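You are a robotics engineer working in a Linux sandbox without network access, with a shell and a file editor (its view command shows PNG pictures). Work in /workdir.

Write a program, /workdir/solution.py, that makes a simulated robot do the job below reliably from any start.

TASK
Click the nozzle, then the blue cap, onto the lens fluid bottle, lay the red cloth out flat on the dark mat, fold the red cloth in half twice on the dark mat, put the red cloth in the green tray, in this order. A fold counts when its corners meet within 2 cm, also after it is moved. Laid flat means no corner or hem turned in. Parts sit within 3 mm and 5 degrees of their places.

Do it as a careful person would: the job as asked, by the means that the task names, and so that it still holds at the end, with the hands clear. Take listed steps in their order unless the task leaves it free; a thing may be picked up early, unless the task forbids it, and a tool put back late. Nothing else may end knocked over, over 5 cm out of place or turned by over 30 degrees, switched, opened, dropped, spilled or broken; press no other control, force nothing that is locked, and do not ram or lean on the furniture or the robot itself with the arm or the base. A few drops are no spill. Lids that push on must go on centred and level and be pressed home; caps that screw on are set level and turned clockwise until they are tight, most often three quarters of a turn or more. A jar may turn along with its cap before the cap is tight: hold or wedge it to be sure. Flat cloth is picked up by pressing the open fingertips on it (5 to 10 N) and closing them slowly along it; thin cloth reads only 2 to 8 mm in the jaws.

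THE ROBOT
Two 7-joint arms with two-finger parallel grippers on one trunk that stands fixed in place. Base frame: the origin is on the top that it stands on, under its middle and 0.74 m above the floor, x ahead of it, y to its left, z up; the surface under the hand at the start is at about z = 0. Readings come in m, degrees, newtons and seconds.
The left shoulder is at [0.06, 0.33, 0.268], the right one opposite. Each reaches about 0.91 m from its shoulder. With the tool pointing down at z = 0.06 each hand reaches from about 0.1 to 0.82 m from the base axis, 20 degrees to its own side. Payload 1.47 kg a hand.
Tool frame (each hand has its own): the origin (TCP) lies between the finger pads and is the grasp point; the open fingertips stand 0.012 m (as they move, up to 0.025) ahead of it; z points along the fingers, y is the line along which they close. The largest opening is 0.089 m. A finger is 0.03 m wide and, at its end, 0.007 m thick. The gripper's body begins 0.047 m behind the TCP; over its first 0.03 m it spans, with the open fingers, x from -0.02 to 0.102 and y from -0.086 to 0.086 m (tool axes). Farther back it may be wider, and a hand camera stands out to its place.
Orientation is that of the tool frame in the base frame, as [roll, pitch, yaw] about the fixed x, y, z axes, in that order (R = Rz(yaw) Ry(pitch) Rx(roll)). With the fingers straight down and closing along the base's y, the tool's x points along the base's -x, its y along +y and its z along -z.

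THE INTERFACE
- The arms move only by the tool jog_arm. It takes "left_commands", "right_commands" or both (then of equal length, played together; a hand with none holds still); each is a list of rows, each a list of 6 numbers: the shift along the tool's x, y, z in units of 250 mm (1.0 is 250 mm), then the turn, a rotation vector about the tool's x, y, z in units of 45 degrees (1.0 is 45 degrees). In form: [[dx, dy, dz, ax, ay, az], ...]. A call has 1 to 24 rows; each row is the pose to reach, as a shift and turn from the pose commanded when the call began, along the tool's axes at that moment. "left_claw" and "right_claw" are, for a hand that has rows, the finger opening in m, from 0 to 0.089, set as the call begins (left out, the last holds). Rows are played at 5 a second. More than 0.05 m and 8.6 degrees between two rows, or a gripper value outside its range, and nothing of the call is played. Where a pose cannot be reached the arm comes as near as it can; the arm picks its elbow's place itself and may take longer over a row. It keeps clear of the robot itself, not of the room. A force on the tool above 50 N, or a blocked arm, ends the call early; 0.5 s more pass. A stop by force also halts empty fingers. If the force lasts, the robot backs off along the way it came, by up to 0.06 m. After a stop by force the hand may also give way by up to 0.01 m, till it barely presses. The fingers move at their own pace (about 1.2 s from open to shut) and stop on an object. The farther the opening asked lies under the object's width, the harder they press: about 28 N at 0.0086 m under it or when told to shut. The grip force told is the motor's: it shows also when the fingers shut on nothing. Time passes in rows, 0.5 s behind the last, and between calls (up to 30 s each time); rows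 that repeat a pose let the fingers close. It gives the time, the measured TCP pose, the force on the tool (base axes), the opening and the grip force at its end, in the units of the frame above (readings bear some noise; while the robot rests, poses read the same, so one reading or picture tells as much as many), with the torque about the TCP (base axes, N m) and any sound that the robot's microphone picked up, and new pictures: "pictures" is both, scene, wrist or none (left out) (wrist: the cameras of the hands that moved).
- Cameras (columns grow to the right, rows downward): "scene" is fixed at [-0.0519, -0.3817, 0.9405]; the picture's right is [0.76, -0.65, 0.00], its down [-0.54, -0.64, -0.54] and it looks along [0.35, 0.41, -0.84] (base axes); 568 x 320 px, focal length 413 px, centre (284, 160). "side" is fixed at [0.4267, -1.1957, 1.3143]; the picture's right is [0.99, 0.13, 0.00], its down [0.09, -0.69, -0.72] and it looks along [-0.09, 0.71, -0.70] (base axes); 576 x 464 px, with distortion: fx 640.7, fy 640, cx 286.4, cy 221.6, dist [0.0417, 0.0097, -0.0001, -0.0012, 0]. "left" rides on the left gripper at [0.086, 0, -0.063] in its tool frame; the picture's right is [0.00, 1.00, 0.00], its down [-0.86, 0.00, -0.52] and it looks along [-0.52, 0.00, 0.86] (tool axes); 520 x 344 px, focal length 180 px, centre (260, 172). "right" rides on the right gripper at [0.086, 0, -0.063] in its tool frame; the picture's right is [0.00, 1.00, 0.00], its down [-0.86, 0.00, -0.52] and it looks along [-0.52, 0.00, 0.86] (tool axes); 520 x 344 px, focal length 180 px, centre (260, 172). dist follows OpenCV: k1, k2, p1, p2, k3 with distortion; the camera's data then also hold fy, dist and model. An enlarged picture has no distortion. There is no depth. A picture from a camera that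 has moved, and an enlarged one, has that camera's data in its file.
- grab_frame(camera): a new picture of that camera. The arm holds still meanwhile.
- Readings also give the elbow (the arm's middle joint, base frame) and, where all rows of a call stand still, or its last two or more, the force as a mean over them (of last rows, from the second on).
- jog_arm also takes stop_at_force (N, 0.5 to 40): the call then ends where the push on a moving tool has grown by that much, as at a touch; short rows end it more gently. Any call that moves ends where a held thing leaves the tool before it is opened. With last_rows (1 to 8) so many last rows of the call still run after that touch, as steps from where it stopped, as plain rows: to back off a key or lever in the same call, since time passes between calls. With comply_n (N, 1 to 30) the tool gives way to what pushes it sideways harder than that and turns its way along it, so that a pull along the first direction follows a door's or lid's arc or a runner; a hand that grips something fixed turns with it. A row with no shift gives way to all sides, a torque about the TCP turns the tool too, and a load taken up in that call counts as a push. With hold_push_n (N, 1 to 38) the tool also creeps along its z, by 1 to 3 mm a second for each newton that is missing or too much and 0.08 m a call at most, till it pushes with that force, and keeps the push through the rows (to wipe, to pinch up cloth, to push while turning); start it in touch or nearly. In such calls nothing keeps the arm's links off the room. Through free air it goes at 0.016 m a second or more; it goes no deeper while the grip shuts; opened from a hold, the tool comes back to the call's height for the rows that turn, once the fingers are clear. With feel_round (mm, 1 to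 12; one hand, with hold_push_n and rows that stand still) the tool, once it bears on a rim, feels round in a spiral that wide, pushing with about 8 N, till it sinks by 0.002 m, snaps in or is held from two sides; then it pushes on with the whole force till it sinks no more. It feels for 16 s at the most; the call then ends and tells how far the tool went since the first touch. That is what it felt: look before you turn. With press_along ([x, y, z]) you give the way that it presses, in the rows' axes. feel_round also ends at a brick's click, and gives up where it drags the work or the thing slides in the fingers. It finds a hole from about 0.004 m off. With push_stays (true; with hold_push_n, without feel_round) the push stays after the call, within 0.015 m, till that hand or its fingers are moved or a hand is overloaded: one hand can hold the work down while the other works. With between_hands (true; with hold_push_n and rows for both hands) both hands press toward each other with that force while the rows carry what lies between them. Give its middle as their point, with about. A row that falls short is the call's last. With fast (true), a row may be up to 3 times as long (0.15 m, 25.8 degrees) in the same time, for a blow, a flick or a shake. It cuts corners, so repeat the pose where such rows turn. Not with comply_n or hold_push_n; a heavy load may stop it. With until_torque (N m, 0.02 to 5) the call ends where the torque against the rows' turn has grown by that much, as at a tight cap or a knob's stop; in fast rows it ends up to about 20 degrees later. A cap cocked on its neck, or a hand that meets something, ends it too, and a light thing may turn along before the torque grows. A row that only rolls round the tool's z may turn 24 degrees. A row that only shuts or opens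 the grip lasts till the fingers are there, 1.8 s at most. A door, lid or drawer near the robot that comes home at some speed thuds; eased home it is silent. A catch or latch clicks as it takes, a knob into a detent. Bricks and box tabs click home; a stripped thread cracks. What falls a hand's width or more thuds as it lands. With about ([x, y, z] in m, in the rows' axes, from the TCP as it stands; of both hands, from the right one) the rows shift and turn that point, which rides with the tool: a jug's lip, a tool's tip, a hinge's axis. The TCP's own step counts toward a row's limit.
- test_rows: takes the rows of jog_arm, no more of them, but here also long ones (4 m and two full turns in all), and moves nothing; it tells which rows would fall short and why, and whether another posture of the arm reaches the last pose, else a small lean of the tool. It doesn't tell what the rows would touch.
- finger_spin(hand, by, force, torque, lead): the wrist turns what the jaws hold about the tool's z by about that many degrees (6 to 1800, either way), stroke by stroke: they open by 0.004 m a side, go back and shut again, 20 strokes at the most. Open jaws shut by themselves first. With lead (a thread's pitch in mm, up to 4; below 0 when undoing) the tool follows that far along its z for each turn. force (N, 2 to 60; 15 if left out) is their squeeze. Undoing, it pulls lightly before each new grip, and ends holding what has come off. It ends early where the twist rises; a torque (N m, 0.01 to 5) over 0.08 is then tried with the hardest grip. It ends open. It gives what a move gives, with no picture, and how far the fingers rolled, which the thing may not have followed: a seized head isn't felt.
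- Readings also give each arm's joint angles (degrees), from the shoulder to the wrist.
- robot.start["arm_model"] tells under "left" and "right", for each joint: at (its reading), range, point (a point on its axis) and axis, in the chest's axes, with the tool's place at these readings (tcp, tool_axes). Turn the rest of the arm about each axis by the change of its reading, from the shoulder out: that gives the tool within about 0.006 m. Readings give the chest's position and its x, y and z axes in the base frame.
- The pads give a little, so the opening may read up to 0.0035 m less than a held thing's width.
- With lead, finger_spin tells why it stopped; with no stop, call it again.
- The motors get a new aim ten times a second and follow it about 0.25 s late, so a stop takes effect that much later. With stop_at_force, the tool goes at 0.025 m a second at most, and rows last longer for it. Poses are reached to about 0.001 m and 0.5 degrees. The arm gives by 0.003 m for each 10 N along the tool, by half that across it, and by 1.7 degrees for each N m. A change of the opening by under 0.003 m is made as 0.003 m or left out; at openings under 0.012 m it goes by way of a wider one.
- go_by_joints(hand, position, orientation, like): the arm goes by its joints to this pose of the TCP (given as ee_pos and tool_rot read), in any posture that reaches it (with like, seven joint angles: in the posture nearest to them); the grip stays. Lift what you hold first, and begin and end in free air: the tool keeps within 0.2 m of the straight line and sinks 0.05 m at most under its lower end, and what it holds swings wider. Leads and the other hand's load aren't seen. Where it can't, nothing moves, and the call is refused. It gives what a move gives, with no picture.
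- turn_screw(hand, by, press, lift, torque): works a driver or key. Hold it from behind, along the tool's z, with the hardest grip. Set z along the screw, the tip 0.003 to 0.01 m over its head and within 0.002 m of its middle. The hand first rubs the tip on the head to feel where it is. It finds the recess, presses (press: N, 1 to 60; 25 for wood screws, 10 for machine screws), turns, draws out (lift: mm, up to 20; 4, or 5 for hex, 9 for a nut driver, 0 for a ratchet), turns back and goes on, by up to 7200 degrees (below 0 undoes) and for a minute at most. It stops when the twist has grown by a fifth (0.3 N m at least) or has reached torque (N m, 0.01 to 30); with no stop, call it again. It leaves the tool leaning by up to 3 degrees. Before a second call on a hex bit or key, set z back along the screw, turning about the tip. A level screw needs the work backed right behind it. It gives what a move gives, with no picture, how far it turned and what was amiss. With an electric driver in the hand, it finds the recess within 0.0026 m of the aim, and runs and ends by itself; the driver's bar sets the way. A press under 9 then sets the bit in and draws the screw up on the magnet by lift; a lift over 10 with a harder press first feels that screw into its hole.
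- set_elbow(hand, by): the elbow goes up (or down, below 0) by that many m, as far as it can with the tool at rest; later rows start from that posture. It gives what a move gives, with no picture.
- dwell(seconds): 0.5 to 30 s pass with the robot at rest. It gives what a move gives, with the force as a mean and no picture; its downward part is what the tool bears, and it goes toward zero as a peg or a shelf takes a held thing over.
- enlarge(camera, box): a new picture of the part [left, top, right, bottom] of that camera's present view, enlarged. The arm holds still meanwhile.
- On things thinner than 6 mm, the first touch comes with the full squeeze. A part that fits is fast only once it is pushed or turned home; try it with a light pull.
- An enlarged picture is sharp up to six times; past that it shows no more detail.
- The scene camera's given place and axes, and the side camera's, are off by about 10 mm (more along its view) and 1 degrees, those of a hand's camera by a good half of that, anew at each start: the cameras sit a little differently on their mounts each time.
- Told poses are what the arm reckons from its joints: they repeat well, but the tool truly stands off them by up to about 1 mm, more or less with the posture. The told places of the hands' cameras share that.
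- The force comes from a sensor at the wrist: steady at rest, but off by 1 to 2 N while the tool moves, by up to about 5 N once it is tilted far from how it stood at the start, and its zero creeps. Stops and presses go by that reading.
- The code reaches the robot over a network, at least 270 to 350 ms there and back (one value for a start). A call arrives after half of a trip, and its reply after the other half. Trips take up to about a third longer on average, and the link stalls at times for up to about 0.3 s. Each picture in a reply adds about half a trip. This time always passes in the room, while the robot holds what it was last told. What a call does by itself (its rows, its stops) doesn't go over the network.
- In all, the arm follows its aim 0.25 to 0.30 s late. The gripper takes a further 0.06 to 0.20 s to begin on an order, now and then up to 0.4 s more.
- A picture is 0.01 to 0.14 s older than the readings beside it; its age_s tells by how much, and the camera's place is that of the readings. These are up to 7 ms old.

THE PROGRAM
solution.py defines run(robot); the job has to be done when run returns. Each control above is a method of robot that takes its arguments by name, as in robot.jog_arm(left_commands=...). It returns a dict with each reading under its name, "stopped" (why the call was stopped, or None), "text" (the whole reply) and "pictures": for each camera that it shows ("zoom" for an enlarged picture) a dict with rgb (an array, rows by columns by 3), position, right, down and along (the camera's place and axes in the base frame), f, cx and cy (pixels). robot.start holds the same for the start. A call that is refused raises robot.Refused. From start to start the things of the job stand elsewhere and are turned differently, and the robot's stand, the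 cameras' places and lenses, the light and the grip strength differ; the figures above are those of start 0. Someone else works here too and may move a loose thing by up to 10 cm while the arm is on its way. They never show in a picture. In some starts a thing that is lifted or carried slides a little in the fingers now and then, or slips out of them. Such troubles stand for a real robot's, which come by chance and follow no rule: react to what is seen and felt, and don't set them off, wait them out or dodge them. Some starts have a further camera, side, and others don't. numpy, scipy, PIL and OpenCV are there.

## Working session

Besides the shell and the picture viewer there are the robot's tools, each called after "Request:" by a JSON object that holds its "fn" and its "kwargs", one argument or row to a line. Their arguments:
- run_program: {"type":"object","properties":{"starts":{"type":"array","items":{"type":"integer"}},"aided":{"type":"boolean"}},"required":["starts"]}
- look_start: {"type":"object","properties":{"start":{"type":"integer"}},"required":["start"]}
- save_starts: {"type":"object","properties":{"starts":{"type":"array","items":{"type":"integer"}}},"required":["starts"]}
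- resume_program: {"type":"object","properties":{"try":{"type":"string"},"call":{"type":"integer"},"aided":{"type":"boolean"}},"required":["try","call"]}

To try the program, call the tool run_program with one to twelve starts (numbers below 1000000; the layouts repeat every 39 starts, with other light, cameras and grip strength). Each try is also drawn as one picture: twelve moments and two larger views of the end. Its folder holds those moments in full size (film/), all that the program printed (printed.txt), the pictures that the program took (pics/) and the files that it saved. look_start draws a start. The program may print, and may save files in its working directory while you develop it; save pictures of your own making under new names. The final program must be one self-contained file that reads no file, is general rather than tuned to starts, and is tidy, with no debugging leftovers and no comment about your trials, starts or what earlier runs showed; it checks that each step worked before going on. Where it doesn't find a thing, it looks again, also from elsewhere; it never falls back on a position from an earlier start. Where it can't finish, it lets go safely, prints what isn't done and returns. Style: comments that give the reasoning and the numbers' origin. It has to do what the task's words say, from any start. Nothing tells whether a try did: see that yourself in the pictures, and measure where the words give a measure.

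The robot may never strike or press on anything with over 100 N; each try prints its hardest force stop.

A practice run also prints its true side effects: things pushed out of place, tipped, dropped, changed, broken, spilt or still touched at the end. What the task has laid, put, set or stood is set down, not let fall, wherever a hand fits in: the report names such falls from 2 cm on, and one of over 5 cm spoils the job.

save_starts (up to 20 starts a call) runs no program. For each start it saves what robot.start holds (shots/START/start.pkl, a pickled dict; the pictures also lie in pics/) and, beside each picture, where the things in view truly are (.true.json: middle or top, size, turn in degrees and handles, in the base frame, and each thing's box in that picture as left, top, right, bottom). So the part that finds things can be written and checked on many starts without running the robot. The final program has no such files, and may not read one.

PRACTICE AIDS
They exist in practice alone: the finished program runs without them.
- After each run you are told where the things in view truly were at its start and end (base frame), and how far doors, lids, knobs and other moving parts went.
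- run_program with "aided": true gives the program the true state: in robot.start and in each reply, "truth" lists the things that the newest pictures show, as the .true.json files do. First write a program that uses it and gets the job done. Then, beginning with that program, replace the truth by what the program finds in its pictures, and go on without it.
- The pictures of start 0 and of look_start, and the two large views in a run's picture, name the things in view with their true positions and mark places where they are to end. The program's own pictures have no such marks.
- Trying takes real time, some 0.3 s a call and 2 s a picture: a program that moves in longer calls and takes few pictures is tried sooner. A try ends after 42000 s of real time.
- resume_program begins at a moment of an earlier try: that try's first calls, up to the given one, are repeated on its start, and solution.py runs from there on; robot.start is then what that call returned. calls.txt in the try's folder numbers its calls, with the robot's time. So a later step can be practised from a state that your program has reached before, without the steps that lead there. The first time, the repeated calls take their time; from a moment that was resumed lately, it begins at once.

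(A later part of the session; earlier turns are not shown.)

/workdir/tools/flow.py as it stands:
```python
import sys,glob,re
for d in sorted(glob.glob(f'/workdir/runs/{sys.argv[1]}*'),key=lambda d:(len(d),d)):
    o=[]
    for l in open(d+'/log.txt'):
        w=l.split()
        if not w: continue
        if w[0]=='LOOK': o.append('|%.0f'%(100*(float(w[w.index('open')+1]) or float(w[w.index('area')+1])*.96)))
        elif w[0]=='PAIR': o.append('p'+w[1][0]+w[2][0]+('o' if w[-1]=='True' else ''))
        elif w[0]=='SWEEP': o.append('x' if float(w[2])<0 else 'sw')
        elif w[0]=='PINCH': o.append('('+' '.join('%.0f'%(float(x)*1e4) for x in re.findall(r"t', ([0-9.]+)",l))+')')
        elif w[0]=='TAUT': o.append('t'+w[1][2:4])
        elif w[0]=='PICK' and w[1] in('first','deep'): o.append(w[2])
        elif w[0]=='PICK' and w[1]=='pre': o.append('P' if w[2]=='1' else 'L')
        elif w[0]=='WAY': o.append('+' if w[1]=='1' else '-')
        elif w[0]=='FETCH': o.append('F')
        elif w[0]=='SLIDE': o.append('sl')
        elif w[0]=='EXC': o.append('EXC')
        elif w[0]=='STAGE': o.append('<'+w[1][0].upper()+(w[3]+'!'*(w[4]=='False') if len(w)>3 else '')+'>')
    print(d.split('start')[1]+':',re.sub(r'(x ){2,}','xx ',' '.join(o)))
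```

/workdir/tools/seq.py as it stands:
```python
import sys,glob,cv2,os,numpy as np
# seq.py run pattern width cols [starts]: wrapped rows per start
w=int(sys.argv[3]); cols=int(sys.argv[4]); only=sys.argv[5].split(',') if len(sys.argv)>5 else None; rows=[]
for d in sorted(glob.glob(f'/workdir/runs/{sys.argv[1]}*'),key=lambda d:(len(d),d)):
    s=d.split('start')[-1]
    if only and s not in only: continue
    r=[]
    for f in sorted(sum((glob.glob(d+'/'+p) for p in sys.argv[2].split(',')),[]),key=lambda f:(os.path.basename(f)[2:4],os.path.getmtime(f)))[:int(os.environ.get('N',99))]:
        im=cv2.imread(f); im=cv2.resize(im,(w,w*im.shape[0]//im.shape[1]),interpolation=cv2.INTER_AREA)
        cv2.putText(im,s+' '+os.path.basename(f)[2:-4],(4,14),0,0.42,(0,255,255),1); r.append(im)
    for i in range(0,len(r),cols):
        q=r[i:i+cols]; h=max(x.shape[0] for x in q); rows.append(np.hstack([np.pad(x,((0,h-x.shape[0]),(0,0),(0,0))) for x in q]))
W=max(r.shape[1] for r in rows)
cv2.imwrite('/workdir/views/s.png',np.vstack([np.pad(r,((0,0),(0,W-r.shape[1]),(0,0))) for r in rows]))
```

Request:
{"fn": "run_program", "kwargs": {
  "starts": [0,4,5,8,9,11,12,13,14,16,17,20],
  "aided": true
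}}

```text
start 0: the program ran to its end; ended at 1192 s after 562 calls; force stops 0; side effects: none; picture: runs/059_start0/film.png
truly, at the start (base frame, m): lens fluid bottle middle [0.31, -0.103, 0.037], turned -63.0 degrees; white dropper nozzle middle [0.166, -0.038, 0.014], turned 156.0 degrees; blue dropper cap middle [0.131, -0.139, 0.01], turned -75.0 degrees; red cloth middle [0.303, -0.249, 0.016], its own corners [[0.217, -0.185, 0.01], [0.269, -0.231, 0.001], [0.283, -0.377, 0.001], [0.428, -0.242, 0.001]], 31% lying open; dark mat top [0.405, 0.23, 0.0], turned 90.0 degrees; cloth tray top [0.554, -0.075, 0.004], turned -73.0 degrees; green tray middle [0.554, -0.075, 0.011], turned -73.0 degrees; pegged wooden platter middle [0.305, -0.57, 0.019], turned -90.0 degrees
truly, at the end (base frame, m): lens fluid bottle middle [0.31, -0.103, 0.037], turned -63.0 degrees; white dropper nozzle middle [0.166, -0.038, 0.014], turned 156.0 degrees; blue dropper cap middle [0.131, -0.139, 0.01], turned -75.0 degrees; red cloth middle [0.461, 0.269, 0.009], its own corners [[0.534, 0.116, 0.003], [0.369, 0.23, 0.001], [0.517, 0.354, 0.003], [0.555, 0.381, 0.021]], 49% lying open; dark mat top [0.405, 0.23, 0.0], turned 90.0 degrees; cloth tray top [0.554, -0.075, 0.004], turned -73.0 degrees; folded green t-shirt middle [0.305, 0.601, 0.03], turned -89.0 degrees; folded orange t-shirt middle [0.311, 0.607, 0.01], turned -91.0 degrees; small yellow t-shirt middle [0.588, 0.62, 0.035], its own corners (two of the hem, then the upper outer ends) [[0.491, 0.599, 0.002], [0.581, 0.585, 0.001], [0.66, 0.55, 0.001], [0.554, 0.718, 0.001]], the middle of its top edge [0.686, 0.659, 0.008], 23% lying open; green tray middle [0.554, -0.075, 0.011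], turned -73.0 degrees; pegged wooden platter middle [0.305, -0.57, 0.019], turned -90.0 degrees; nylon glide ring middle [0.12, -0.495, 0.006], turned 90.0 degrees
Trying again: a hand could not get over the cloth
Stopped: time. Not done: lay the cloth out flat; fold the cloth twice; put the cloth in the tray.
| flat12 S2 t1192

start 4: the program ran to its end; ended at 1182 s after 580 calls; force stops 0; side effects: none; picture: runs/059_start4/film.png
truly, at the start (base frame, m): lens fluid bottle middle [0.334, -0.086, 0.037], turned -135.0 degrees; white dropper nozzle middle [0.213, -0.155, 0.014], turned 49.0 degrees; blue dropper cap middle [0.15, -0.017, 0.01], turned 162.0 degrees; red cloth middle [0.255, -0.299, 0.017], its own corners [[0.171, -0.231, 0.006], [0.192, -0.301, 0.001], [0.268, -0.43, 0.001], [0.379, -0.32, 0.003]], 28% lying open; dark mat top [0.405, 0.18, 0.0], turned 90.0 degrees; cloth tray top [0.546, -0.214, 0.004], turned -85.0 degrees; green tray middle [0.546, -0.214, 0.011], turned -85.0 degrees; pegged wooden platter middle [0.305, -0.62, 0.019], turned -90.0 degrees; nylon glide ring middle [0.12, -0.545, 0.006], turned 90.0 degrees
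truly, at the end (base frame, m): lens fluid bottle middle [0.334, -0.086, 0.037], turned -135.0 degrees; white dropper nozzle middle [0.213, -0.155, 0.014], turned 49.0 degrees; blue dropper cap middle [0.15, -0.017, 0.01], turned 162.0 degrees; red cloth middle [0.433, 0.187, 0.011], its own corners [[0.354, 0.222, 0.021], [0.412, 0.152, 0.001], [0.508, 0.1, 0.002], [0.313, 0.213, 0.001]], 33% lying open; dark mat top [0.405, 0.18, 0.0], turned 90.0 degrees; cloth tray top [0.546, -0.214, 0.004], turned -85.0 degrees; folded green t-shirt middle [0.305, 0.551, 0.03], turned -89.0 degrees; folded orange t-shirt middle [0.311, 0.556, 0.01], turned -91.0 degrees; green tray middle [0.546, -0.214, 0.011], turned -85.0 degrees; small yellow t-shirt middle [0.589, 0.57, 0.035], its own corners (two of the hem, then the upper outer ends) [[0.491, 0.548, 0.002], [0.581, 0.534, 0.001], [0.66, 0.499, 0.001], [0.554, 0.668, 0.001]], the middle of its top edge [0.686, 0.609, 0.008], 23% lying open
Stopped: time. Not done: lay the cloth out flat; fold the cloth twice; put the cloth in the tray.
t1182

start 5: the program ran to its end; ended at 1204 s after 593 calls; force stops 0; side effects: none; picture: runs/059_start5/film.png
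truly, at the start (base frame, m): lens fluid bottle middle [0.129, 0.038, 0.037], turned -63.0 degrees; white dropper nozzle middle [0.327, -0.136, 0.014], turned 64.0 degrees; blue dropper cap middle [0.128, -0.04, 0.01], turned -149.0 degrees; red cloth middle [0.27, -0.279, 0.014], its own corners [[0.184, -0.219, 0.001], [0.226, -0.3, 0.001], [0.275, -0.408, 0.001], [0.384, -0.327, 0.001]], 28% lying open; dark mat top [0.405, 0.18, 0.0], turned 90.0 degrees; cloth tray top [0.523, -0.09, 0.004], turned -84.0 degrees; green tray middle [0.523, -0.09, 0.011], turned -84.0 degrees
truly, at the end (base frame, m): lens fluid bottle middle [0.129, 0.038, 0.037], turned -63.0 degrees; white dropper nozzle middle [0.327, -0.136, 0.014], turned 64.0 degrees; blue dropper cap middle [0.128, -0.04, 0.01], turned -149.0 degrees; red cloth middle [0.33, 0.174, 0.015], its own corners [[0.415, 0.034, 0.001], [0.307, 0.181, 0.006], [0.301, 0.298, 0.01], [0.358, 0.255, 0.01]], 31% lying open; dark mat top [0.405, 0.18, 0.0], turned 90.0 degrees; cloth tray top [0.523, -0.09, 0.004], turned -84.0 degrees; folded green t-shirt middle [0.305, 0.551, 0.03], turned -89.0 degrees; folded orange t-shirt middle [0.311, 0.557, 0.01], turned -91.0 degrees; green tray middle [0.523, -0.09, 0.011], turned -84.0 degrees; small yellow t-shirt middle [0.588, 0.57, 0.035], its own corners (two of the hem, then the upper outer ends) [[0.491, 0.549, 0.002], [0.581, 0.535, 0.001], [0.66, 0.5, 0.001], [0.554, 0.668, 0.001]], the middle of its top edge [0.686, 0.609, 0.008], 23% lying open
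Trying again: a hand could not get over the cloth
Stopped: time. Not done: lay the cloth out flat; fold the cloth twice; put the cloth in the tray.
| flat6 S7 t1204

start 8: the program ran to its end; ended at 1172 s after 558 calls; force stops 0; side effects: none; picture: runs/059_start8/film.png
truly, at the start (base frame, m): lens fluid bottle middle [0.139, -0.046, 0.037], turned -142.0 degrees; white dropper nozzle middle [0.318, -0.096, 0.014], turned 142.0 degrees; blue dropper cap middle [0.101, -0.147, 0.01], turned -180.0 degrees; red cloth middle [0.303, -0.299, 0.016], its own corners [[0.217, -0.235, 0.01], [0.269, -0.281, 0.001], [0.283, -0.427, 0.001], [0.428, -0.292, 0.001]], 31% lying open; dark mat top [0.405, 0.18, 0.0], turned 90.0 degrees; cloth tray top [0.548, -0.124, 0.004], turned -74.0 degrees; pegged wooden platter middle [0.305, -0.62, 0.019], turned -90.0 degrees; nylon glide ring middle [0.12, -0.545, 0.006], turned 90.0 degrees; green tray middle [0.548, -0.124, 0.011], turned -74.0 degrees
truly, at the end (base frame, m): lens fluid bottle middle [0.139, -0.046, 0.037], turned -142.0 degrees; white dropper nozzle middle [0.318, -0.096, 0.014], turned 142.0 degrees; blue dropper cap middle [0.101, -0.147, 0.01], turned -180.0 degrees; red cloth middle [0.366, 0.187, 0.002], its own corners [[0.251, 0.349, 0.001], [0.523, 0.315, 0.001], [0.495, 0.025, 0.001], [0.237, 0.09, 0.001]], 93% lying open; dark mat top [0.405, 0.18, 0.0], turned 90.0 degrees; cloth tray top [0.548, -0.124, 0.004], turned -74.0 degrees; folded green t-shirt middle [0.305, 0.551, 0.03], turned -89.0 degrees; folded orange t-shirt middle [0.311, 0.556, 0.01], turned -91.0 degrees; green tray middle [0.548, -0.124, 0.011], turned -74.0 degrees; small yellow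 t-shirt middle [0.589, 0.57, 0.035], its own corners (two of the hem, then the upper outer ends) [[0.491, 0.548, 0.002], [0.581, 0.534, 0.001], [0.66, 0.499, 0.001], [0.554, 0.668, 0.001]], the middle of its top edge [0.686, 0.609, 0.008], 23% lying open
Trying again: a hand could not get over the cloth
Trying again: a hand could not get over the cloth
Stopped: time. Not done: lay the cloth out flat; fold the cloth twice; put the cloth in the tray.
| flat5 S6 | flat11 S4 t1171

start 9: the program ran to its end; ended at 1167 s after 582 calls; force stops 0; side effects: none; picture: runs/059_start9/film.png
truly, at the start (base frame, m): lens fluid bottle middle [0.299, -0.079, 0.037], turned 71.0 degrees; white dropper nozzle middle [0.197, -0.188, 0.014], turned -138.0 degrees; blue dropper cap middle [0.156, -0.074, 0.01], turned 0.0 degrees; red cloth middle [0.264, -0.3, 0.014], its own corners [[0.196, -0.225, 0.005], [0.151, -0.284, 0.02], [0.261, -0.441, 0.001], [0.383, -0.36, 0.001]], 32% lying open; dark mat top [0.405, 0.18, 0.0], turned 90.0 degrees; cloth tray top [0.584, -0.097, 0.004], turned -70.0 degrees; green tray middle [0.584, -0.097, 0.011], turned -70.0 degrees; pegged wooden platter middle [0.305, -0.62, 0.019], turned -90.0 degrees; window handle middle [0.779, -0.544, 0.537], turned to 0.0 degrees (shut 0.0, open 90.0)
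truly, at the end (base frame, m): lens fluid bottle middle [0.299, -0.079, 0.037], turned 71.0 degrees; white dropper nozzle middle [0.197, -0.188, 0.014], turned -138.0 degrees; blue dropper cap middle [0.156, -0.074, 0.01], turned 0.0 degrees; red cloth middle [0.403, 0.212, 0.002], its own corners [[0.284, 0.367, 0.001], [0.562, 0.341, 0.001], [0.528, 0.054, 0.001], [0.246, 0.088, 0.001]], 94% lying open; dark mat top [0.405, 0.18, 0.0], turned 90.0 degrees; cloth tray top [0.584, -0.097, 0.004], turned -70.0 degrees; folded green t-shirt middle [0.305, 0.551, 0.03], turned -89.0 degrees; folded orange t-shirt middle [0.311, 0.556, 0.01], turned -91.0 degrees; small yellow t-shirt middle [0.589, 0.57, 0.035], its own corners (two of the hem, then the upper outer ends) [[0.491, 0.548, 0.002], [0.581, 0.534, 0.001], [0.66, 0.499, 0.001], [0.554, 0.668, 0.001]], the middle of its top edge [0.686, 0.609, 0.008], 23% lying open; green tray middle [0.584, -0.097, 0.011], turned -70.0 degrees
truly, parts that move: window handle turns from 0 (shut) to 90 (open) degrees: 0 at the start, 0 to 0 on the way, 0 at the end
Trying again: a hand could not get over the cloth
Stopped: time. Not done: lay the cloth out flat; fold the cloth twice; put the cloth in the tray.
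| flat5 S4 t1166

start 11: the program ran to its end; ended at 1204 s after 562 calls; force stops 0; side effects: none; picture: runs/059_start11/film.png
truly, at the start (base frame, m): lens fluid bottle middle [0.405, -0.056, 0.037], turned -34.0 degrees; white dropper nozzle middle [0.264, -0.058, 0.014], turned -104.0 degrees; blue dropper cap middle [0.316, -0.09, 0.01], turned 132.0 degrees; red cloth middle [0.303, -0.249, 0.016], its own corners [[0.217, -0.185, 0.01], [0.269, -0.231, 0.001], [0.283, -0.377, 0.001], [0.428, -0.242, 0.001]], 31% lying open; dark mat top [0.405, 0.23, 0.0], turned 90.0 degrees; cloth tray top [0.576, -0.104, 0.004], turned -89.0 degrees; green tray middle [0.576, -0.104, 0.011], turned -89.0 degrees; pegged wooden platter middle [0.305, -0.57, 0.019], turned -90.0 degrees
truly, at the end (base frame, m): lens fluid bottle middle [0.405, -0.056, 0.037], turned -34.0 degrees; white dropper nozzle middle [0.264, -0.058, 0.014], turned -104.0 degrees; blue dropper cap middle [0.316, -0.09, 0.01], turned 132.0 degrees; red cloth middle [0.413, 0.232, 0.006], its own corners [[0.394, 0.363, 0.003], [0.249, 0.141, 0.001], [0.522, 0.075, 0.001], [0.484, 0.335, 0.001]], 72% lying open; dark mat top [0.405, 0.23, 0.0], turned 90.0 degrees; cloth tray top [0.576, -0.104, 0.004], turned -89.0 degrees; folded green t-shirt middle [0.305, 0.601, 0.03], turned -89.0 degrees; folded orange t-shirt middle [0.311, 0.607, 0.01], turned -91.0 degrees; small yellow t-shirt middle [0.588, 0.62, 0.035], its own corners (two of the hem, then the upper outer ends) [[0.491, 0.599, 0.002], [0.581, 0.585, 0.001], [0.66, 0.55, 0.001], [0.554, 0.718, 0.001]], the middle of its top edge [0.686, 0.659, 0.008], 23% lying open; green tray middle [0.576,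 -0.104, 0.011], turned -89.0 degrees; pegged wooden platter middle [0.305, -0.57, 0.019], turned -90.0 degrees; nylon glide ring middle [0.12, -0.495, 0.006], turned 90.0 degrees
Trying again: a hand could not get over the cloth
Stopped: time. Not done: lay the cloth out flat; fold the cloth twice; put the cloth in the tray.
| flat6 S13 t1204

start 12: the program ran to its end; ended at 1156 s after 564 calls; force stops 0; side effects: none; picture: runs/059_start12/film.png
truly, at the start (base frame, m): lens fluid bottle middle [0.277, -0.048, 0.037], turned 26.0 degrees; white dropper nozzle middle [0.088, -0.145, 0.014], turned -46.0 degrees; blue dropper cap middle [0.262, -0.133, 0.01], turned 2.0 degrees; red cloth middle [0.252, -0.249, 0.016], its own corners [[0.167, -0.185, 0.011], [0.219, -0.231, 0.001], [0.233, -0.377, 0.001], [0.367, -0.237, 0.001]], 30% lying open; dark mat top [0.355, 0.23, 0.0], turned 90.0 degrees; cloth tray top [0.472, -0.157, 0.004], turned -85.0 degrees; green tray middle [0.472, -0.157, 0.011], turned -85.0 degrees
truly, at the end (base frame, m): lens fluid bottle middle [0.277, -0.048, 0.037], turned 26.0 degrees; white dropper nozzle middle [0.088, -0.145, 0.014], turned -46.0 degrees; blue dropper cap middle [0.262, -0.133, 0.01], turned 2.0 degrees; red cloth middle [0.406, 0.204, 0.002], its own corners [[0.482, 0.055, 0.002], [0.489, 0.327, 0.004], [0.291, 0.37, 0.006], [0.252, 0.081, 0.001]], 83% lying open; dark mat top [0.355, 0.23, 0.0], turned 90.0 degrees; cloth tray top [0.472, -0.154, 0.004], turned -82.0 degrees; folded green t-shirt middle [0.255, 0.601, 0.03], turned -89.0 degrees; folded orange t-shirt middle [0.261, 0.607, 0.01], turned -91.0 degrees; green tray middle [0.472, -0.154, 0.011], turned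 -82.0 degrees; small yellow t-shirt middle [0.538, 0.62, 0.035], its own corners (two of the hem, then the upper outer ends) [[0.441, 0.599, 0.002], [0.531, 0.585, 0.001], [0.61, 0.549, 0.001], [0.504, 0.718, 0.001]], the middle of its top edge [0.636, 0.659, 0.008], 23% lying open; pegged wooden platter middle [0.255, -0.57, 0.019], turned -90.0 degrees
Stopped: time. Not done: lay the cloth out flat; fold the cloth twice; put the cloth in the tray.
t1156

start 13: the program ran to its end; ended at 1164 s after 565 calls; force stops 0; side effects: none; picture: runs/059_start13/film.png
truly, at the start (base frame, m): lens fluid bottle middle [0.074, -0.145, 0.037], turned -53.0 degrees; white dropper nozzle middle [0.221, -0.095, 0.014], turned -164.0 degrees; blue dropper cap middle [0.138, -0.162, 0.01], turned 97.0 degrees; red cloth middle [0.253, -0.249, 0.016], its own corners [[0.167, -0.185, 0.01], [0.219, -0.231, 0.001], [0.233, -0.377, 0.001], [0.378, -0.242, 0.001]], 31% lying open; dark mat top [0.355, 0.23, 0.0], turned 90.0 degrees; cloth tray top [0.546, -0.085, 0.004], turned -80.0 degrees; green tray middle [0.546, -0.085, 0.011], turned -80.0 degrees
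truly, at the end (base frame, m): lens fluid bottle middle [0.074, -0.145, 0.037], turned -53.0 degrees; white dropper nozzle middle [0.221, -0.095, 0.014], turned -164.0 degrees; blue dropper cap middle [0.138, -0.162, 0.01], turned 97.0 degrees; red cloth middle [0.49, 0.205, 0.009], its own corners [[0.494, 0.184, 0.001], [0.529, 0.106, 0.002], [0.328, 0.228, 0.004], [0.555, 0.345, 0.004]], 48% lying open; dark mat top [0.355, 0.23, 0.0], turned 90.0 degrees; cloth tray top [0.546, -0.085, 0.004], turned -80.0 degrees; folded green t-shirt middle [0.255, 0.601, 0.03], turned -89.0 degrees; folded orange t-shirt middle [0.261, 0.607, 0.01], turned -91.0 degrees; small yellow t-shirt middle [0.538, 0.62, 0.035], its own corners (two of the hem, then the upper outer ends) [[0.441, 0.599, 0.002], [0.531, 0.585, 0.001], [0.61, 0.549, 0.001], [0.504, 0.718, 0.001]], the middle of its top edge [0.636, 0.659, 0.008], 23% lying open; green tray middle [0.546, -0.085, 0.011], turned -80.0 degrees; pegged wooden platter middle [0.255, -0.57, 0.019], turned -90.0 degrees
Trying again: a hand could not get over the cloth
Stopped: time. Not done: lay the cloth out flat; fold the cloth twice; put the cloth in the tray.
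t1164

start 14: the program ran to its end; ended at 1193 s after 564 calls; force stops 0; side effects: none; picture: runs/059_start14/film.png
truly, at the start (base frame, m): lens fluid bottle middle [0.359, -0.193, 0.037], turned 107.0 degrees; white dropper nozzle middle [0.349, -0.125, 0.014], turned 120.0 degrees; blue dropper cap middle [0.094, -0.091, 0.01], turned 68.0 degrees; red cloth middle [0.303, -0.299, 0.016], its own corners [[0.217, -0.235, 0.01], [0.269, -0.281, 0.001], [0.283, -0.427, 0.001], [0.428, -0.292, 0.001]], 31% lying open; dark mat top [0.405, 0.18, 0.0], turned 90.0 degrees; cloth tray top [0.564, -0.127, 0.004], turned -91.0 degrees; green tray middle [0.564, -0.127, 0.011], turned -91.0 degrees
truly, at the end (base frame, m): lens fluid bottle middle [0.359, -0.193, 0.037], turned 107.0 degrees; white dropper nozzle middle [0.349, -0.125, 0.014], turned 120.0 degrees; blue dropper cap middle [0.094, -0.091, 0.01], turned 68.0 degrees; red cloth middle [0.394, 0.199, 0.003], its own corners [[0.265, 0.048, 0.001], [0.263, 0.282, 0.002], [0.524, 0.351, 0.002], [0.503, 0.099, 0.002]], 91% lying open; dark mat top [0.405, 0.18, 0.0], turned 90.0 degrees; cloth tray top [0.564, -0.127, 0.004], turned -91.0 degrees; folded green t-shirt middle [0.305, 0.551, 0.03], turned -89.0 degrees; folded orange t-shirt middle [0.311, 0.557, 0.01], turned -91.0 degrees; green tray middle [0.564, -0.127, 0.011], turned -91.0 degrees; small yellow t-shirt middle [0.588, 0.57, 0.035], its own corners (two of the hem, then the upper outer ends) [[0.491, 0.549, 0.002], [0.581, 0.535, 0.001], [0.66, 0.5, 0.001], [0.554, 0.668, 0.001]], the middle of its top edge [0.686, 0.609, 0.008], 23% lying open
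Trying again: a hand could not get over the cloth
Stopped: time. Not done: lay the cloth out flat; fold the cloth twice; put the cloth in the tray.
| flat5 S7 t1193

start 16: the program ran to its end; ended at 1160 s after 574 calls; force stops 0; side effects: none; picture: runs/059_start16/film.png
truly, at the start (base frame, m): lens fluid bottle middle [0.319, -0.033, 0.037], turned 82.0 degrees; white dropper nozzle middle [0.147, 0.013, 0.014], turned 63.0 degrees; blue dropper cap middle [0.145, -0.074, 0.01], turned -27.0 degrees; red cloth middle [0.266, -0.246, 0.015], its own corners [[0.185, -0.185, 0.005], [0.142, -0.219, 0.001], [0.256, -0.378, 0.001], [0.39, -0.297, 0.002]], 33% lying open; dark mat top [0.405, 0.23, 0.0], turned 90.0 degrees; cloth tray top [0.571, -0.143, 0.004], turned -63.0 degrees; green tray middle [0.571, -0.143, 0.011], turned -63.0 degrees; pegged wooden platter middle [0.305, -0.57, 0.019], turned -90.0 degrees
truly, at the end (base frame, m): lens fluid bottle middle [0.319, -0.033, 0.037], turned 82.0 degrees; white dropper nozzle middle [0.147, 0.013, 0.014], turned 63.0 degrees; blue dropper cap middle [0.145, -0.074, 0.01], turned -27.0 degrees; red cloth middle [0.372, 0.187, 0.002], its own corners [[0.212, 0.063, 0.013], [0.254, 0.348, 0.007], [0.536, 0.299, 0.002], [0.492, 0.025, 0.001]], 95% lying open; dark mat top [0.405, 0.23, 0.0], turned 90.0 degrees; cloth tray top [0.571, -0.143, 0.004], turned -63.0 degrees; folded green t-shirt middle [0.305, 0.601, 0.03], turned -89.0 degrees; folded orange t-shirt middle [0.311, 0.607, 0.01], turned -91.0 degrees; green tray middle [0.571, -0.143, 0.011], turned -63.0 degrees; small yellow t-shirt middle [0.588, 0.62, 0.035], its own corners (two of the hem, then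 the upper outer ends) [[0.491, 0.599, 0.002], [0.581, 0.585, 0.001], [0.66, 0.55, 0.001], [0.554, 0.718, 0.001]], the middle of its top edge [0.686, 0.659, 0.008], 23% lying open; pegged wooden platter middle [0.305, -0.57, 0.019], turned -90.0 degrees; nylon glide ring middle [0.12, -0.495, 0.006], turned 90.0 degrees
Trying again: the first fold is askew
Stopped: time. Not done: lay the cloth out flat; fold the cloth twice; put the cloth in the tray.
| flat6 S5 A7 A6 A7! t1160

start 17: the program ran to its end; ended at 1176 s after 576 calls; force stops 1, the hardest at 50 N; side effects: none; picture: runs/059_start17/film.png
truly, at the start (base frame, m): lens fluid bottle middle [0.287, -0.046, 0.037], turned -83.0 degrees; white dropper nozzle middle [0.144, -0.125, 0.014], turned 7.0 degrees; blue dropper cap middle [0.267, -0.127, 0.01], turned 111.0 degrees; red cloth middle [0.223, -0.238, 0.018], its own corners [[0.154, -0.159, 0.003], [0.141, -0.24, 0.001], [0.199, -0.38, 0.001], [0.337, -0.26, 0.002]], 30% lying open; dark mat top [0.355, 0.23, 0.0], turned 90.0 degrees; cloth tray top [0.506, -0.099, 0.004], turned -64.0 degrees; window handle middle [0.729, -0.493, 0.537], turned to 0.0 degrees (shut 0.0, open 90.0); green tray middle [0.506, -0.099, 0.011], turned -64.0 degrees; pegged wooden platter middle [0.255, -0.57, 0.019], turned -90.0 degrees
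truly, at the end (base frame, m): lens fluid bottle middle [0.287, -0.046, 0.037], turned -83.0 degrees; white dropper nozzle middle [0.144, -0.125, 0.014], turned 7.0 degrees; blue dropper cap middle [0.267, -0.127, 0.01], turned 111.0 degrees; red cloth middle [0.408, 0.259, 0.004], its own corners [[0.26, 0.124, 0.002], [0.274, 0.313, 0.003], [0.547, 0.341, 0.015], [0.544, 0.134, 0.001]], 75% lying open; dark mat top [0.355, 0.23, 0.0], turned 90.0 degrees; cloth tray top [0.506, -0.099, 0.004], turned -64.0 degrees; folded green t-shirt middle [0.255, 0.601, 0.03], turned -89.0 degrees; folded orange t-shirt middle [0.261, 0.607, 0.01], turned -91.0 degrees; small yellow t-shirt middle [0.538, 0.62, 0.035], its own corners (two of the hem, then the upper outer ends) [[0.441, 0.599, 0.002], [0.531, 0.585, 0.001], [0.61, 0.549, 0.001], [0.504, 0.718, 0.001]], the middle of its top edge [0.636, 0.659, 0.008], 23% lying open; green tray middle [0.506, -0.099, 0.011], turned -64.0 degrees; pegged wooden platter middle [0.255, -0.57, 0.019], turned -90.0 degrees
truly, parts that move: window handle turns from 0 (shut) to 90 (open) degrees: 0 at the start, 0 to 0 on the way, 0 at the end
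Trying again: a hand could not get over the cloth
Trying again: a hand could not get down to the cloth
Stopped: time. Not done: lay the cloth out flat; fold the cloth twice; put the cloth in the tray.
| flat10 S6 t1176

start 20: the program ran to its end; ended at 1175 s after 575 calls; force stops 0; side effects: none; picture: runs/059_start20/film.png
truly, at the start (base frame, m): lens fluid bottle middle [0.197, -0.103, 0.037], turned -117.0 degrees; white dropper nozzle middle [0.064, 0.121, 0.014], turned 164.0 degrees; blue dropper cap middle [0.327, -0.097, 0.01], turned -135.0 degrees; red cloth middle [0.253, -0.249, 0.016], its own corners [[0.167, -0.185, 0.01], [0.219, -0.231, 0.001], [0.233, -0.377, 0.001], [0.378, -0.242, 0.001]], 31% lying open; dark mat top [0.355, 0.23, 0.0], turned 90.0 degrees; cloth tray top [0.495, -0.1, 0.004], turned -78.0 degrees; green tray middle [0.495, -0.1, 0.011], turned -78.0 degrees
truly, at the end (base frame, m): lens fluid bottle middle [0.197, -0.103, 0.037], turned -117.0 degrees; white dropper nozzle middle [0.064, 0.121, 0.014], turned 164.0 degrees; blue dropper cap middle [0.327, -0.097, 0.01], turned -135.0 degrees; red cloth middle [0.354, 0.231, 0.005], its own corners [[0.48, 0.26, 0.001], [0.233, 0.307, 0.004], [0.21, 0.116, 0.003], [0.478, 0.133, 0.001]], 63% lying open; dark mat top [0.355, 0.23, 0.0], turned 90.0 degrees; cloth tray top [0.495, -0.1, 0.004], turned -78.0 degrees; folded green t-shirt middle [0.255, 0.601, 0.03], turned -89.0 degrees; folded orange t-shirt middle [0.261, 0.607, 0.01], turned -91.0 degrees; small yellow t-shirt middle [0.538, 0.62, 0.035], its own corners (two of the hem, then the upper outer ends) [[0.441, 0.599, 0.002], [0.531, 0.585, 0.001], [0.61, 0.549, 0.001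], [0.504, 0.718, 0.001]], the middle of its top edge [0.636, 0.659, 0.008], 23% lying open; green tray middle [0.495, -0.1, 0.011], turned -78.0 degrees; pegged wooden platter middle [0.255, -0.57, 0.019], turned -90.0 degrees
Trying again: a hand could not get over the cloth
Stopped: time. Not done: lay the cloth out flat; fold the cloth twice; put the cloth in the tray.
| flat15 S16 t1175
```

```bash
cd /workdir; python3 tools/flow.py 059 | sed 's/ |/|/g' | cut -c1-1000; grep -A7 "^FOLD2" runs/059_start5/log.txt | cut -c1-330 | head -9; grep -A7 "^FOLD2" runs/059_start9/log.txt | cut -c1-330 | head -9
```

```text
0:|31 p3h - (22 36) t24|48 p23 + (22 22) t22|89 sw|93 sw|94 sw|94 sw|94 p30o + (14 22) t24|75 x sl|78 sw|78 p21 - (22 22) t27|96 sw|98 <F> (22 22)|51 <S2>|51 p13 - (22 36) t24|45 pN1 - (22 36) t28|44 pNN + (29 58) t24|45 F (25)|35 pNh + (25 29) t15|34 pNh - (101 29) t19|37 F (22)|34 pNN + (25 22) t19|63 pNN + (14 25) t20|54 pN0 - (25 22) t11|43 F (94)|33 pNh - (14 29) t16|43 p03 + (22 22) t21|49
4:|28 p3h p3h + (25 21) t15|43 p31 + (21 21) t33|45 p32 - (51 25) t21|45 F (32)|26 p2h + (21 25) t11|36 p2h - (21 25) t18|50 pN2 + (21 21) t20|78 x sl|88 p12 + (21 21) t23|95 sw|94 sw|93 sw|94 sw|94 sw|93 p12 + (21 21) t27|92 sw|95 sw|93 sw|93 sw|90 sw|92 sw|92 p10o + (21 21) t26|80 x sl|77 x sl|77 pNN + (25 25) t24|71 p2h + (21 21) t13|65 pNN + (21 15) t21|46 F (21)|36 pNh + (21 21) t10|33
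5:|28 p3h + (37 21) t17|41 p3N + (37 23) t23|72 p32 + (21 21) t26|95 sw|96 sw|99 <F> (21 21)|51 <S7>|51 p20 - (32 23) t24|40 p01 + (87 32) t23|27 pNh + (32 16) t15|31 F (0) (37)|27 pNh - (39 21) t13|38 p0h + (21 32) t11|50 p01 - (21 23) t23|92 x sl|95 sw|94 sw|95 sw|96 sw|96 sw|96 p2No + (21 21) t26|73 sw|80 x sl|82 pN0 + (16 21) t23|76 p03 - (16 0) (21) t22|63 pNN + (21 0) (21) t19|67 pNN + (7 28) t33|31
8:|31 p3h + (40 0) (24) t18|58 p32 - (20 20) t25|95 sw|96 sw|99 <F> (20 20)|52 <S6>|52 p02 - (24 20) t24|44 p2N - (20 20) t28|82 p01 + (20 20) t27|87 x sl|90 x sw|88 x sw|87 sw|85 p12 - (20 20) t27|95 sw|96 sw|98 <F> (20 20)|51 <S4>|51 p21 - (24 36) t24|41 p12 - (112 48) t24|42 p2h + (20 20) t13|49 pNN + (20 32) t22|46 p0N - (20 20) t26|85 sw|86 sw|88 sw|88 sw|93
9:|32 p3h + (25 20) t18|67 p30 + (20 20) t26|96 sw|97 sw|98 <F> (20 20)|50 <S4>|50 p02 - (32 35) t24|47 pNN + (32 20) t24|53 p03 - (25 20) t24|50 pNN + (25 65) t29|70 p03 - (20 20) t28|88 x sl|90 x sl|91 sw|89 sw|90 x sw|90 sw|91 pN3o + (20 20) t26|80 x sl|81 x sl|82 x sw|88 p32 + (20 20) t26|94 sw|95 sw|95 sw|96 p01o + (20 20) t27|85 sw|87 sw|93 p03 - (20 20) t25|92 sw|94
11:|31 p3h + (29 19) t20|53 p30 + (19 19) t28|73 p32 + (19 19) t26|93 sw|96 sw|97 <F> (19 19)|50 <S13>|50 p01 - (19 16) t23|77 x sl|84 p23 + (19 19) t27|96 sw|98 sw|41 pNN + (26 32) t28|45 F (26)|24 p0h + (38 35) t11|26 p0h + (26 32) t10|29 p0h - (26 19) t17|71 p2N + (0 19) (26) t17|68 p2N - (26 19) t23|88 sw|91 sw|91 sw|91 x sl|91 sw|91 p01 - (19 0) (26) t26|79 p23 + (16 19) t20|72
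12:|30 p3h + (0 21) (0)|34 p2h - (31 23) t22|58 p3N + (23 21) t23|81 sw|79 x sl|79 x sl|80 p3N + (52 21) t33|46 p3h + (21 21) t13|59 p32 + (21 21) t26|90 x sl|91 x sl xx sw|89 xx sw|93 p21o + (21 21) t24|79 x sl|81 sw|83 x sl|85 sw|78 sw|82 p03 - (29 21) t27|94 x sl|96 sw|98 x sw|99 sw|97 x sw|99 p10o + (21 21) t27|74 sw|75 sw|75 x sl|74 pNN + (23 21) t24|81 x sl|83
13:|31 p3h + (28 20) t20|60 p32 - (20 20) t26|93 sw|93 sw|93 sw|94 sw|95 sw|96 sw|94 p03o + (20 20) t23|83 sw|84 x sl|85 pN2 - (20 20) t21|62 pNN - (20 76) t21|61 p23 + (20 24) t21|68 p23 + (20 112) t25|82 pN2 + (20 24) t24|76 p0h + (20 20) t12|63 p0N - (20 20) t23|88 sw|87 sw|88 sw|95 sw|93 F (20)|38 F (20)|29 p2h + (32 20) t22|31 pNN - (24 28) t16|52 pN3 + (32 24) t19|48
14:|31 p3h + (48 19) t16|49 p32 - (19 19) t26|94 sw|96 sw|99 <F> (19 19)|52 <S7>|52 p32 - (48 32) t24|41 pNN + (19 24) t24|42 p1N - (19 32) t26|41 F (24)|32 pNh + (19 64) t18|45 p03 - (19 32) t24|60 p0h + (19 77) t13|35 p0N - (24 40) t32|48 F (19)|37 p0h - (24 19) t14|34 p0h + (19 24) t24|43 p0N - (19 19) t18|69 pNN - (29 19) t23|60 pN0 + (19 0) (19) t16|68 p0N + (0 19) (19) t18|79 sw|86 x sl|92 x sl|92 p0N - (19 19) t25|91
16:|33 p3h + (71 25) t15|48 p1h - (47 0) (19) t13|54 p23 + (19 19) t26|95 sw|96 sw|99 <F> (19 19)|52 <S5> (47 19)|51 <A7> (31 19)|49 <A6> (25 19)|48 <A7!>|48 p20 - (40 19) t24|52 p2N + (19 19) t23|87 sw|87 x sl|90 x sl|90 x sw|92 p23o + (19 19) t26|82 x sl|84 sw|85 x sl|86 sw|93 sw|93 sw|93 sw|93 p32 + (19 19) t25|92 sw sl|95
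17:|30 p2h p2h - (20 20) t12|39 p32 + (20 23) t23|82 sw|94 sl|95 sl|96 p21 + (20 20) t28|94 sw|97 p23 - (20 17) t23|92 sw|94 <F> (20 20)|51 <S6>|51 p20 - (20 33) t25|45 pN2 - (26 36) t26|64 p0h + (20 20) t12|86 sw|86 sw|89 sw|90 sw|89 sw|91 p03 + (23 20) t27|90 sw|91 sw|92 sw|93 x sl|93 x sl|93 x sw|92 pN2o + (0 20) (23) t20|64 sw|72 pN3 + (23 20) t20|75
20:|31 p3h + (29 19) t19|48 p32 - (19 19) t25|91 x sl|97 sw|95 sw|96 sw|99 p03o + (19 19) t24|83 sw|82 x sl|84 sw|84 sw|88 pN2 + (19 17) t20|95 sw|97 sw|99 <F> (19 19)|52 <S16>|52 p20 - (19 24) t24|52 pNN + (24 48) t21|46 pN0 + (29 36) t24|43 F (77)|34 pNh + (24 31) t13|36 pNh - (43 29) t13|29 F (24)|31 p1N + (19 36) t21|35 p2h - (24 0) (19) t19|55 pNN + (19 24) t24|62 pN2 - (19 19) t20|63
```

```bash
cd /workdir; grep -h "^PROBE" runs/059*/log.txt | sed -e 's/[(),]//g' -e 's/PROBE //' | cut -c1-230
```

```text
right lean [0. 0.] in [2 2 2 3] z [-25 24.5 0.4 24.4 4.0 24.4 9.6 22 26.4 0.6 26.1 3.2 26.1 7.7 34 26.5 0.6 26.3 3.2 26.0 8.6 80 26.3 0.8 26.1 3.2 26.0 7.5]
left lean [0. 0.] in [2 2 6 5] z [-25 24.5 -0.6 24.4 4.6 24.4 8.4 22 26.3 0.2 26.0 2.9 26.0 7.9 34 26.9 0.3 26.5 3.1 26.2 8.6 80 26.4 0.2 26.1 3.4 26.0 8.8]
```

```bash
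cd /workdir; for s in 5 9 14; do grep -A6 "^STAGE strip" runs/059_start$s/log.txt | cut -c1-400 | head -6; echo; done; grep -n "heard\|Refus\|stopped" runs/059_start17/log.txt | cut -c1-300 | head -5; cat runs/059_start5/calls.txt | sed -n '100,122p' | cut -c1-200
```

```text
STAGE strip spread 7 True box [150.  299.3] miss 2.3
  #160 go_by_joints t316.5 real986 {'hand': 'left'} | l n0 [0.2595, 0.5404, 0.28] F[0.2, -0.3, -0.3] w0.0888 g0.1 J[-46, -38, -1, 141, 0, 76, -36] 
  #161 go_by_joints t318.8 real988 {'hand': 'right'} | r n0 [0.17, 0.0761, 0.1997] F[-0.1, 0.2, 0.1] w0.0883 g0.0 J[76, -7, -1, 130, 0, 58, -7] 
  #162 jog_arm t324.6 real992 {'stop_at_force': 15} | r n6 [0.2015, 0.188, 0.1999] F[-0.2, -0.3, 0.3] w0.0883 g0.0 J[74, 14, 0, 104, 0, 62, -7] right hand out of reach, approached as far as the arm can: row 3 (row 3: the arm would meet the other arm; short by 0.012 m and 0.0 degrees)
  #163 go_by_joints t326.2 real993 {'hand': 'right'} | r n0 [0.1711, 0.0748, 0.1995] F[-0.4, 0.1, 0.1] w0.0883 g0.0 J[73, -8, 1, 130, 0, 57, -8] 
  #164 go_by_joints t328.4 real995 {'hand': 'right'} | r n0 [0.3304, -0.2707, 0.2998] F[-0.1, 0.1, 0.0] w0.0883 g0.0 J[12, -40, 0, 140, 0, 81, 12] 

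STAGE strip spread 4 True box [151.7 295.5] miss 6.4
  #136 go_by_joints t273.8 real706 {'hand': 'left'} | l n0 [0.2595, 0.5415, 0.2796] F[0.1, -0.2, 0.0] w0.0887 g0.0 J[-45, -37, -1, 141, -1, 76, -36] 
  #137 go_by_joints t276.8 real708 {'hand': 'right'} | r n0 [0.1797, 0.0724, 0.2005] F[0.1, -0.4, -0.5] w0.0887 g0.0 J[76, -7, -2, 130, 0, 58, -9] 
  #138 jog_arm t283.1 real712 {'stop_at_force': 15} | r n6 [0.2153, 0.1936, 0.2009] F[0.0, -0.4, -0.3] w0.0887 g0.1 J[74, 16, -1, 102, 0, 63, -9] right hand out of reach, approached as far as the arm can: row 4 (row 4: the arm would meet the other arm; short by 0.015 m and 0.0 degrees)
  #139 go_by_joints t285.5 real714 {'hand': 'right'} | r n0 [0.1789, 0.0731, 0.2008] F[-0.2, -0.5, -0.4] w0.0887 g0.1 J[73, -7, 0, 130, 0, 58, -9] 
  #140 go_by_joints t287.9 real716 {'hand': 'right'} | r n0 [0.3294, -0.27, 0.2997] F[-0.5, -0.5, -0.2] w0.0887 g0.1 J[12, -40, 0, 140, 0, 81, 12] 

STAGE strip spread 7 True box [150.5 301.8] miss 2.8
  #132 go_by_joints t269.6 real748 {'hand': 'left'} | l n0 [0.26, 0.5405, 0.2795] F[-0.1, 0.0, 0.3] w0.0883 g0.1 J[-45, -38, -1, 141, -1, 76, -36] 
  #133 go_by_joints t272.0 real750 {'hand': 'right'} | r n0 [0.167, 0.0764, 0.2004] F[-0.3, 0.2, -0.1] w0.0888 g0.0 J[74, -8, 1, 130, 0, 58, -5] 
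  #134 jog_arm t277.8 real754 {'stop_at_force': 15} | r n5 [0.1967, 0.1859, 0.1992] F[-0.5, 0.3, -0.4] w0.0888 g0.1 J[73, 13, 2, 105, -1, 61, -4] right hand out of reach, approached as far as the arm can: row 3 (row 3: the arm would meet the other arm; short by 0.006 m and 0.0 degrees)
  #135 go_by_joints t279.4 real755 {'hand': 'right'} | r n0 [0.1677, 0.0755, 0.1995] F[0.1, 0.4, 0.3] w0.0888 g0.2 J[72, -8, 3, 131, 0, 57, -5] 
  #136 go_by_joints t281.8 real757 {'hand': 'right'} | r n0 [0.3302, -0.2705, 0.2998] F[0.3, 0.3, 0.1] w0.0888 g0.0 J[12, -40, 0, 140, 0, 81, 12] 

29:  #30 jog_arm t64.6 real56 {'stop_at_force': 3} | l n9 [0.1775, -0.2198, 0.0287] F[0.0, 0.2, 0.9] w0.0452 g0.6 J[78, 33, 0, 106, 0, 41, -114] stopped in row 6 (left hand): the force on the tool changed by as much as was asked; the commanded pose now lies on the row's line, as far along as the too
30:  #31 jog_arm t66.7 real67 {'stop_at_force': 3} | r n9 [0.2231, -0.355, 0.0281] F[0.4, -0.4, 2.4] w0.0449 g0.1 J[-14, -24, 5, 177, 5, 42, -1] stopped in row 6 (right hand): the force on the tool changed by as much as was asked; the commanded pose now lies on the row's line, as far along as the to
37:  #37 jog_arm t86.3 real204 {'stop_at_force': 2} | l n20 [0.5295, 0.3065, 0.3816] F[-0.8, -3.5, -0.7] w0.002 g27.8 J[37, -1, -34, 92, 0, 88, -147] | r n20 [0.5283, 0.1747, 0.3797] F[0.5, 3.5, 0.5] w0.002 g28.2 J[13, 32, 52, 69, -30, 65, 91] stopped in row 2 (left hand): the force on the tool chan
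58:  #56 jog_arm t123.4 real315 {'stop_at_force': 3} | l n10 [0.4227, 0.2925, 0.0246] F[0.0, 0.0, 1.3] w0.0452 g0.4 J[-11, 6, 16, 151, -4, 24, 59] stopped in row 8 (left hand): the force on the tool changed by as much as was asked; the commanded pose now lies on the row's line, as far along as the t
59:  #57 jog_arm t125.8 real324 {'stop_at_force': 3} | r n10 [0.243, 0.183, 0.0249] F[0.4, -0.1, 1.2] w0.0455 g0.1 J[79, 31, -9, 111, 7, 38, 73] stopped in row 8 (right hand): the force on the tool changed by as much as was asked; the commanded pose now lies on the row's line, as far along as the to
100 207.4 s go_by_joints
101 209.5 s go_by_joints
102 211.3 s jog_arm
103 213.6 s jog_arm
104 215.7 s jog_arm
105 217.1 s jog_arm
106 218.3 s jog_arm
107 221.4 s jog_arm
108 223.4 s jog_arm
109 225.1 s jog_arm
110 227.6 s go_by_joints
111 229.8 s go_by_joints
112 232.2 s go_by_joints
113 232.5 s grab_frame
114 233.0 s enlarge
115 235.6 s go_by_joints
116 238.3 s go_by_joints
117 240.1 s jog_arm
118 242.2 s jog_arm
119 244.5 s jog_arm
120 245.9 s jog_arm
121 247.1 s jog_arm
122 248.5 s jog_arm
```

```bash
cd /workdir; N=27 python3 tools/seq.py 059 'v_*flat*' 210 9 12,13
```

```text
(no output)
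```

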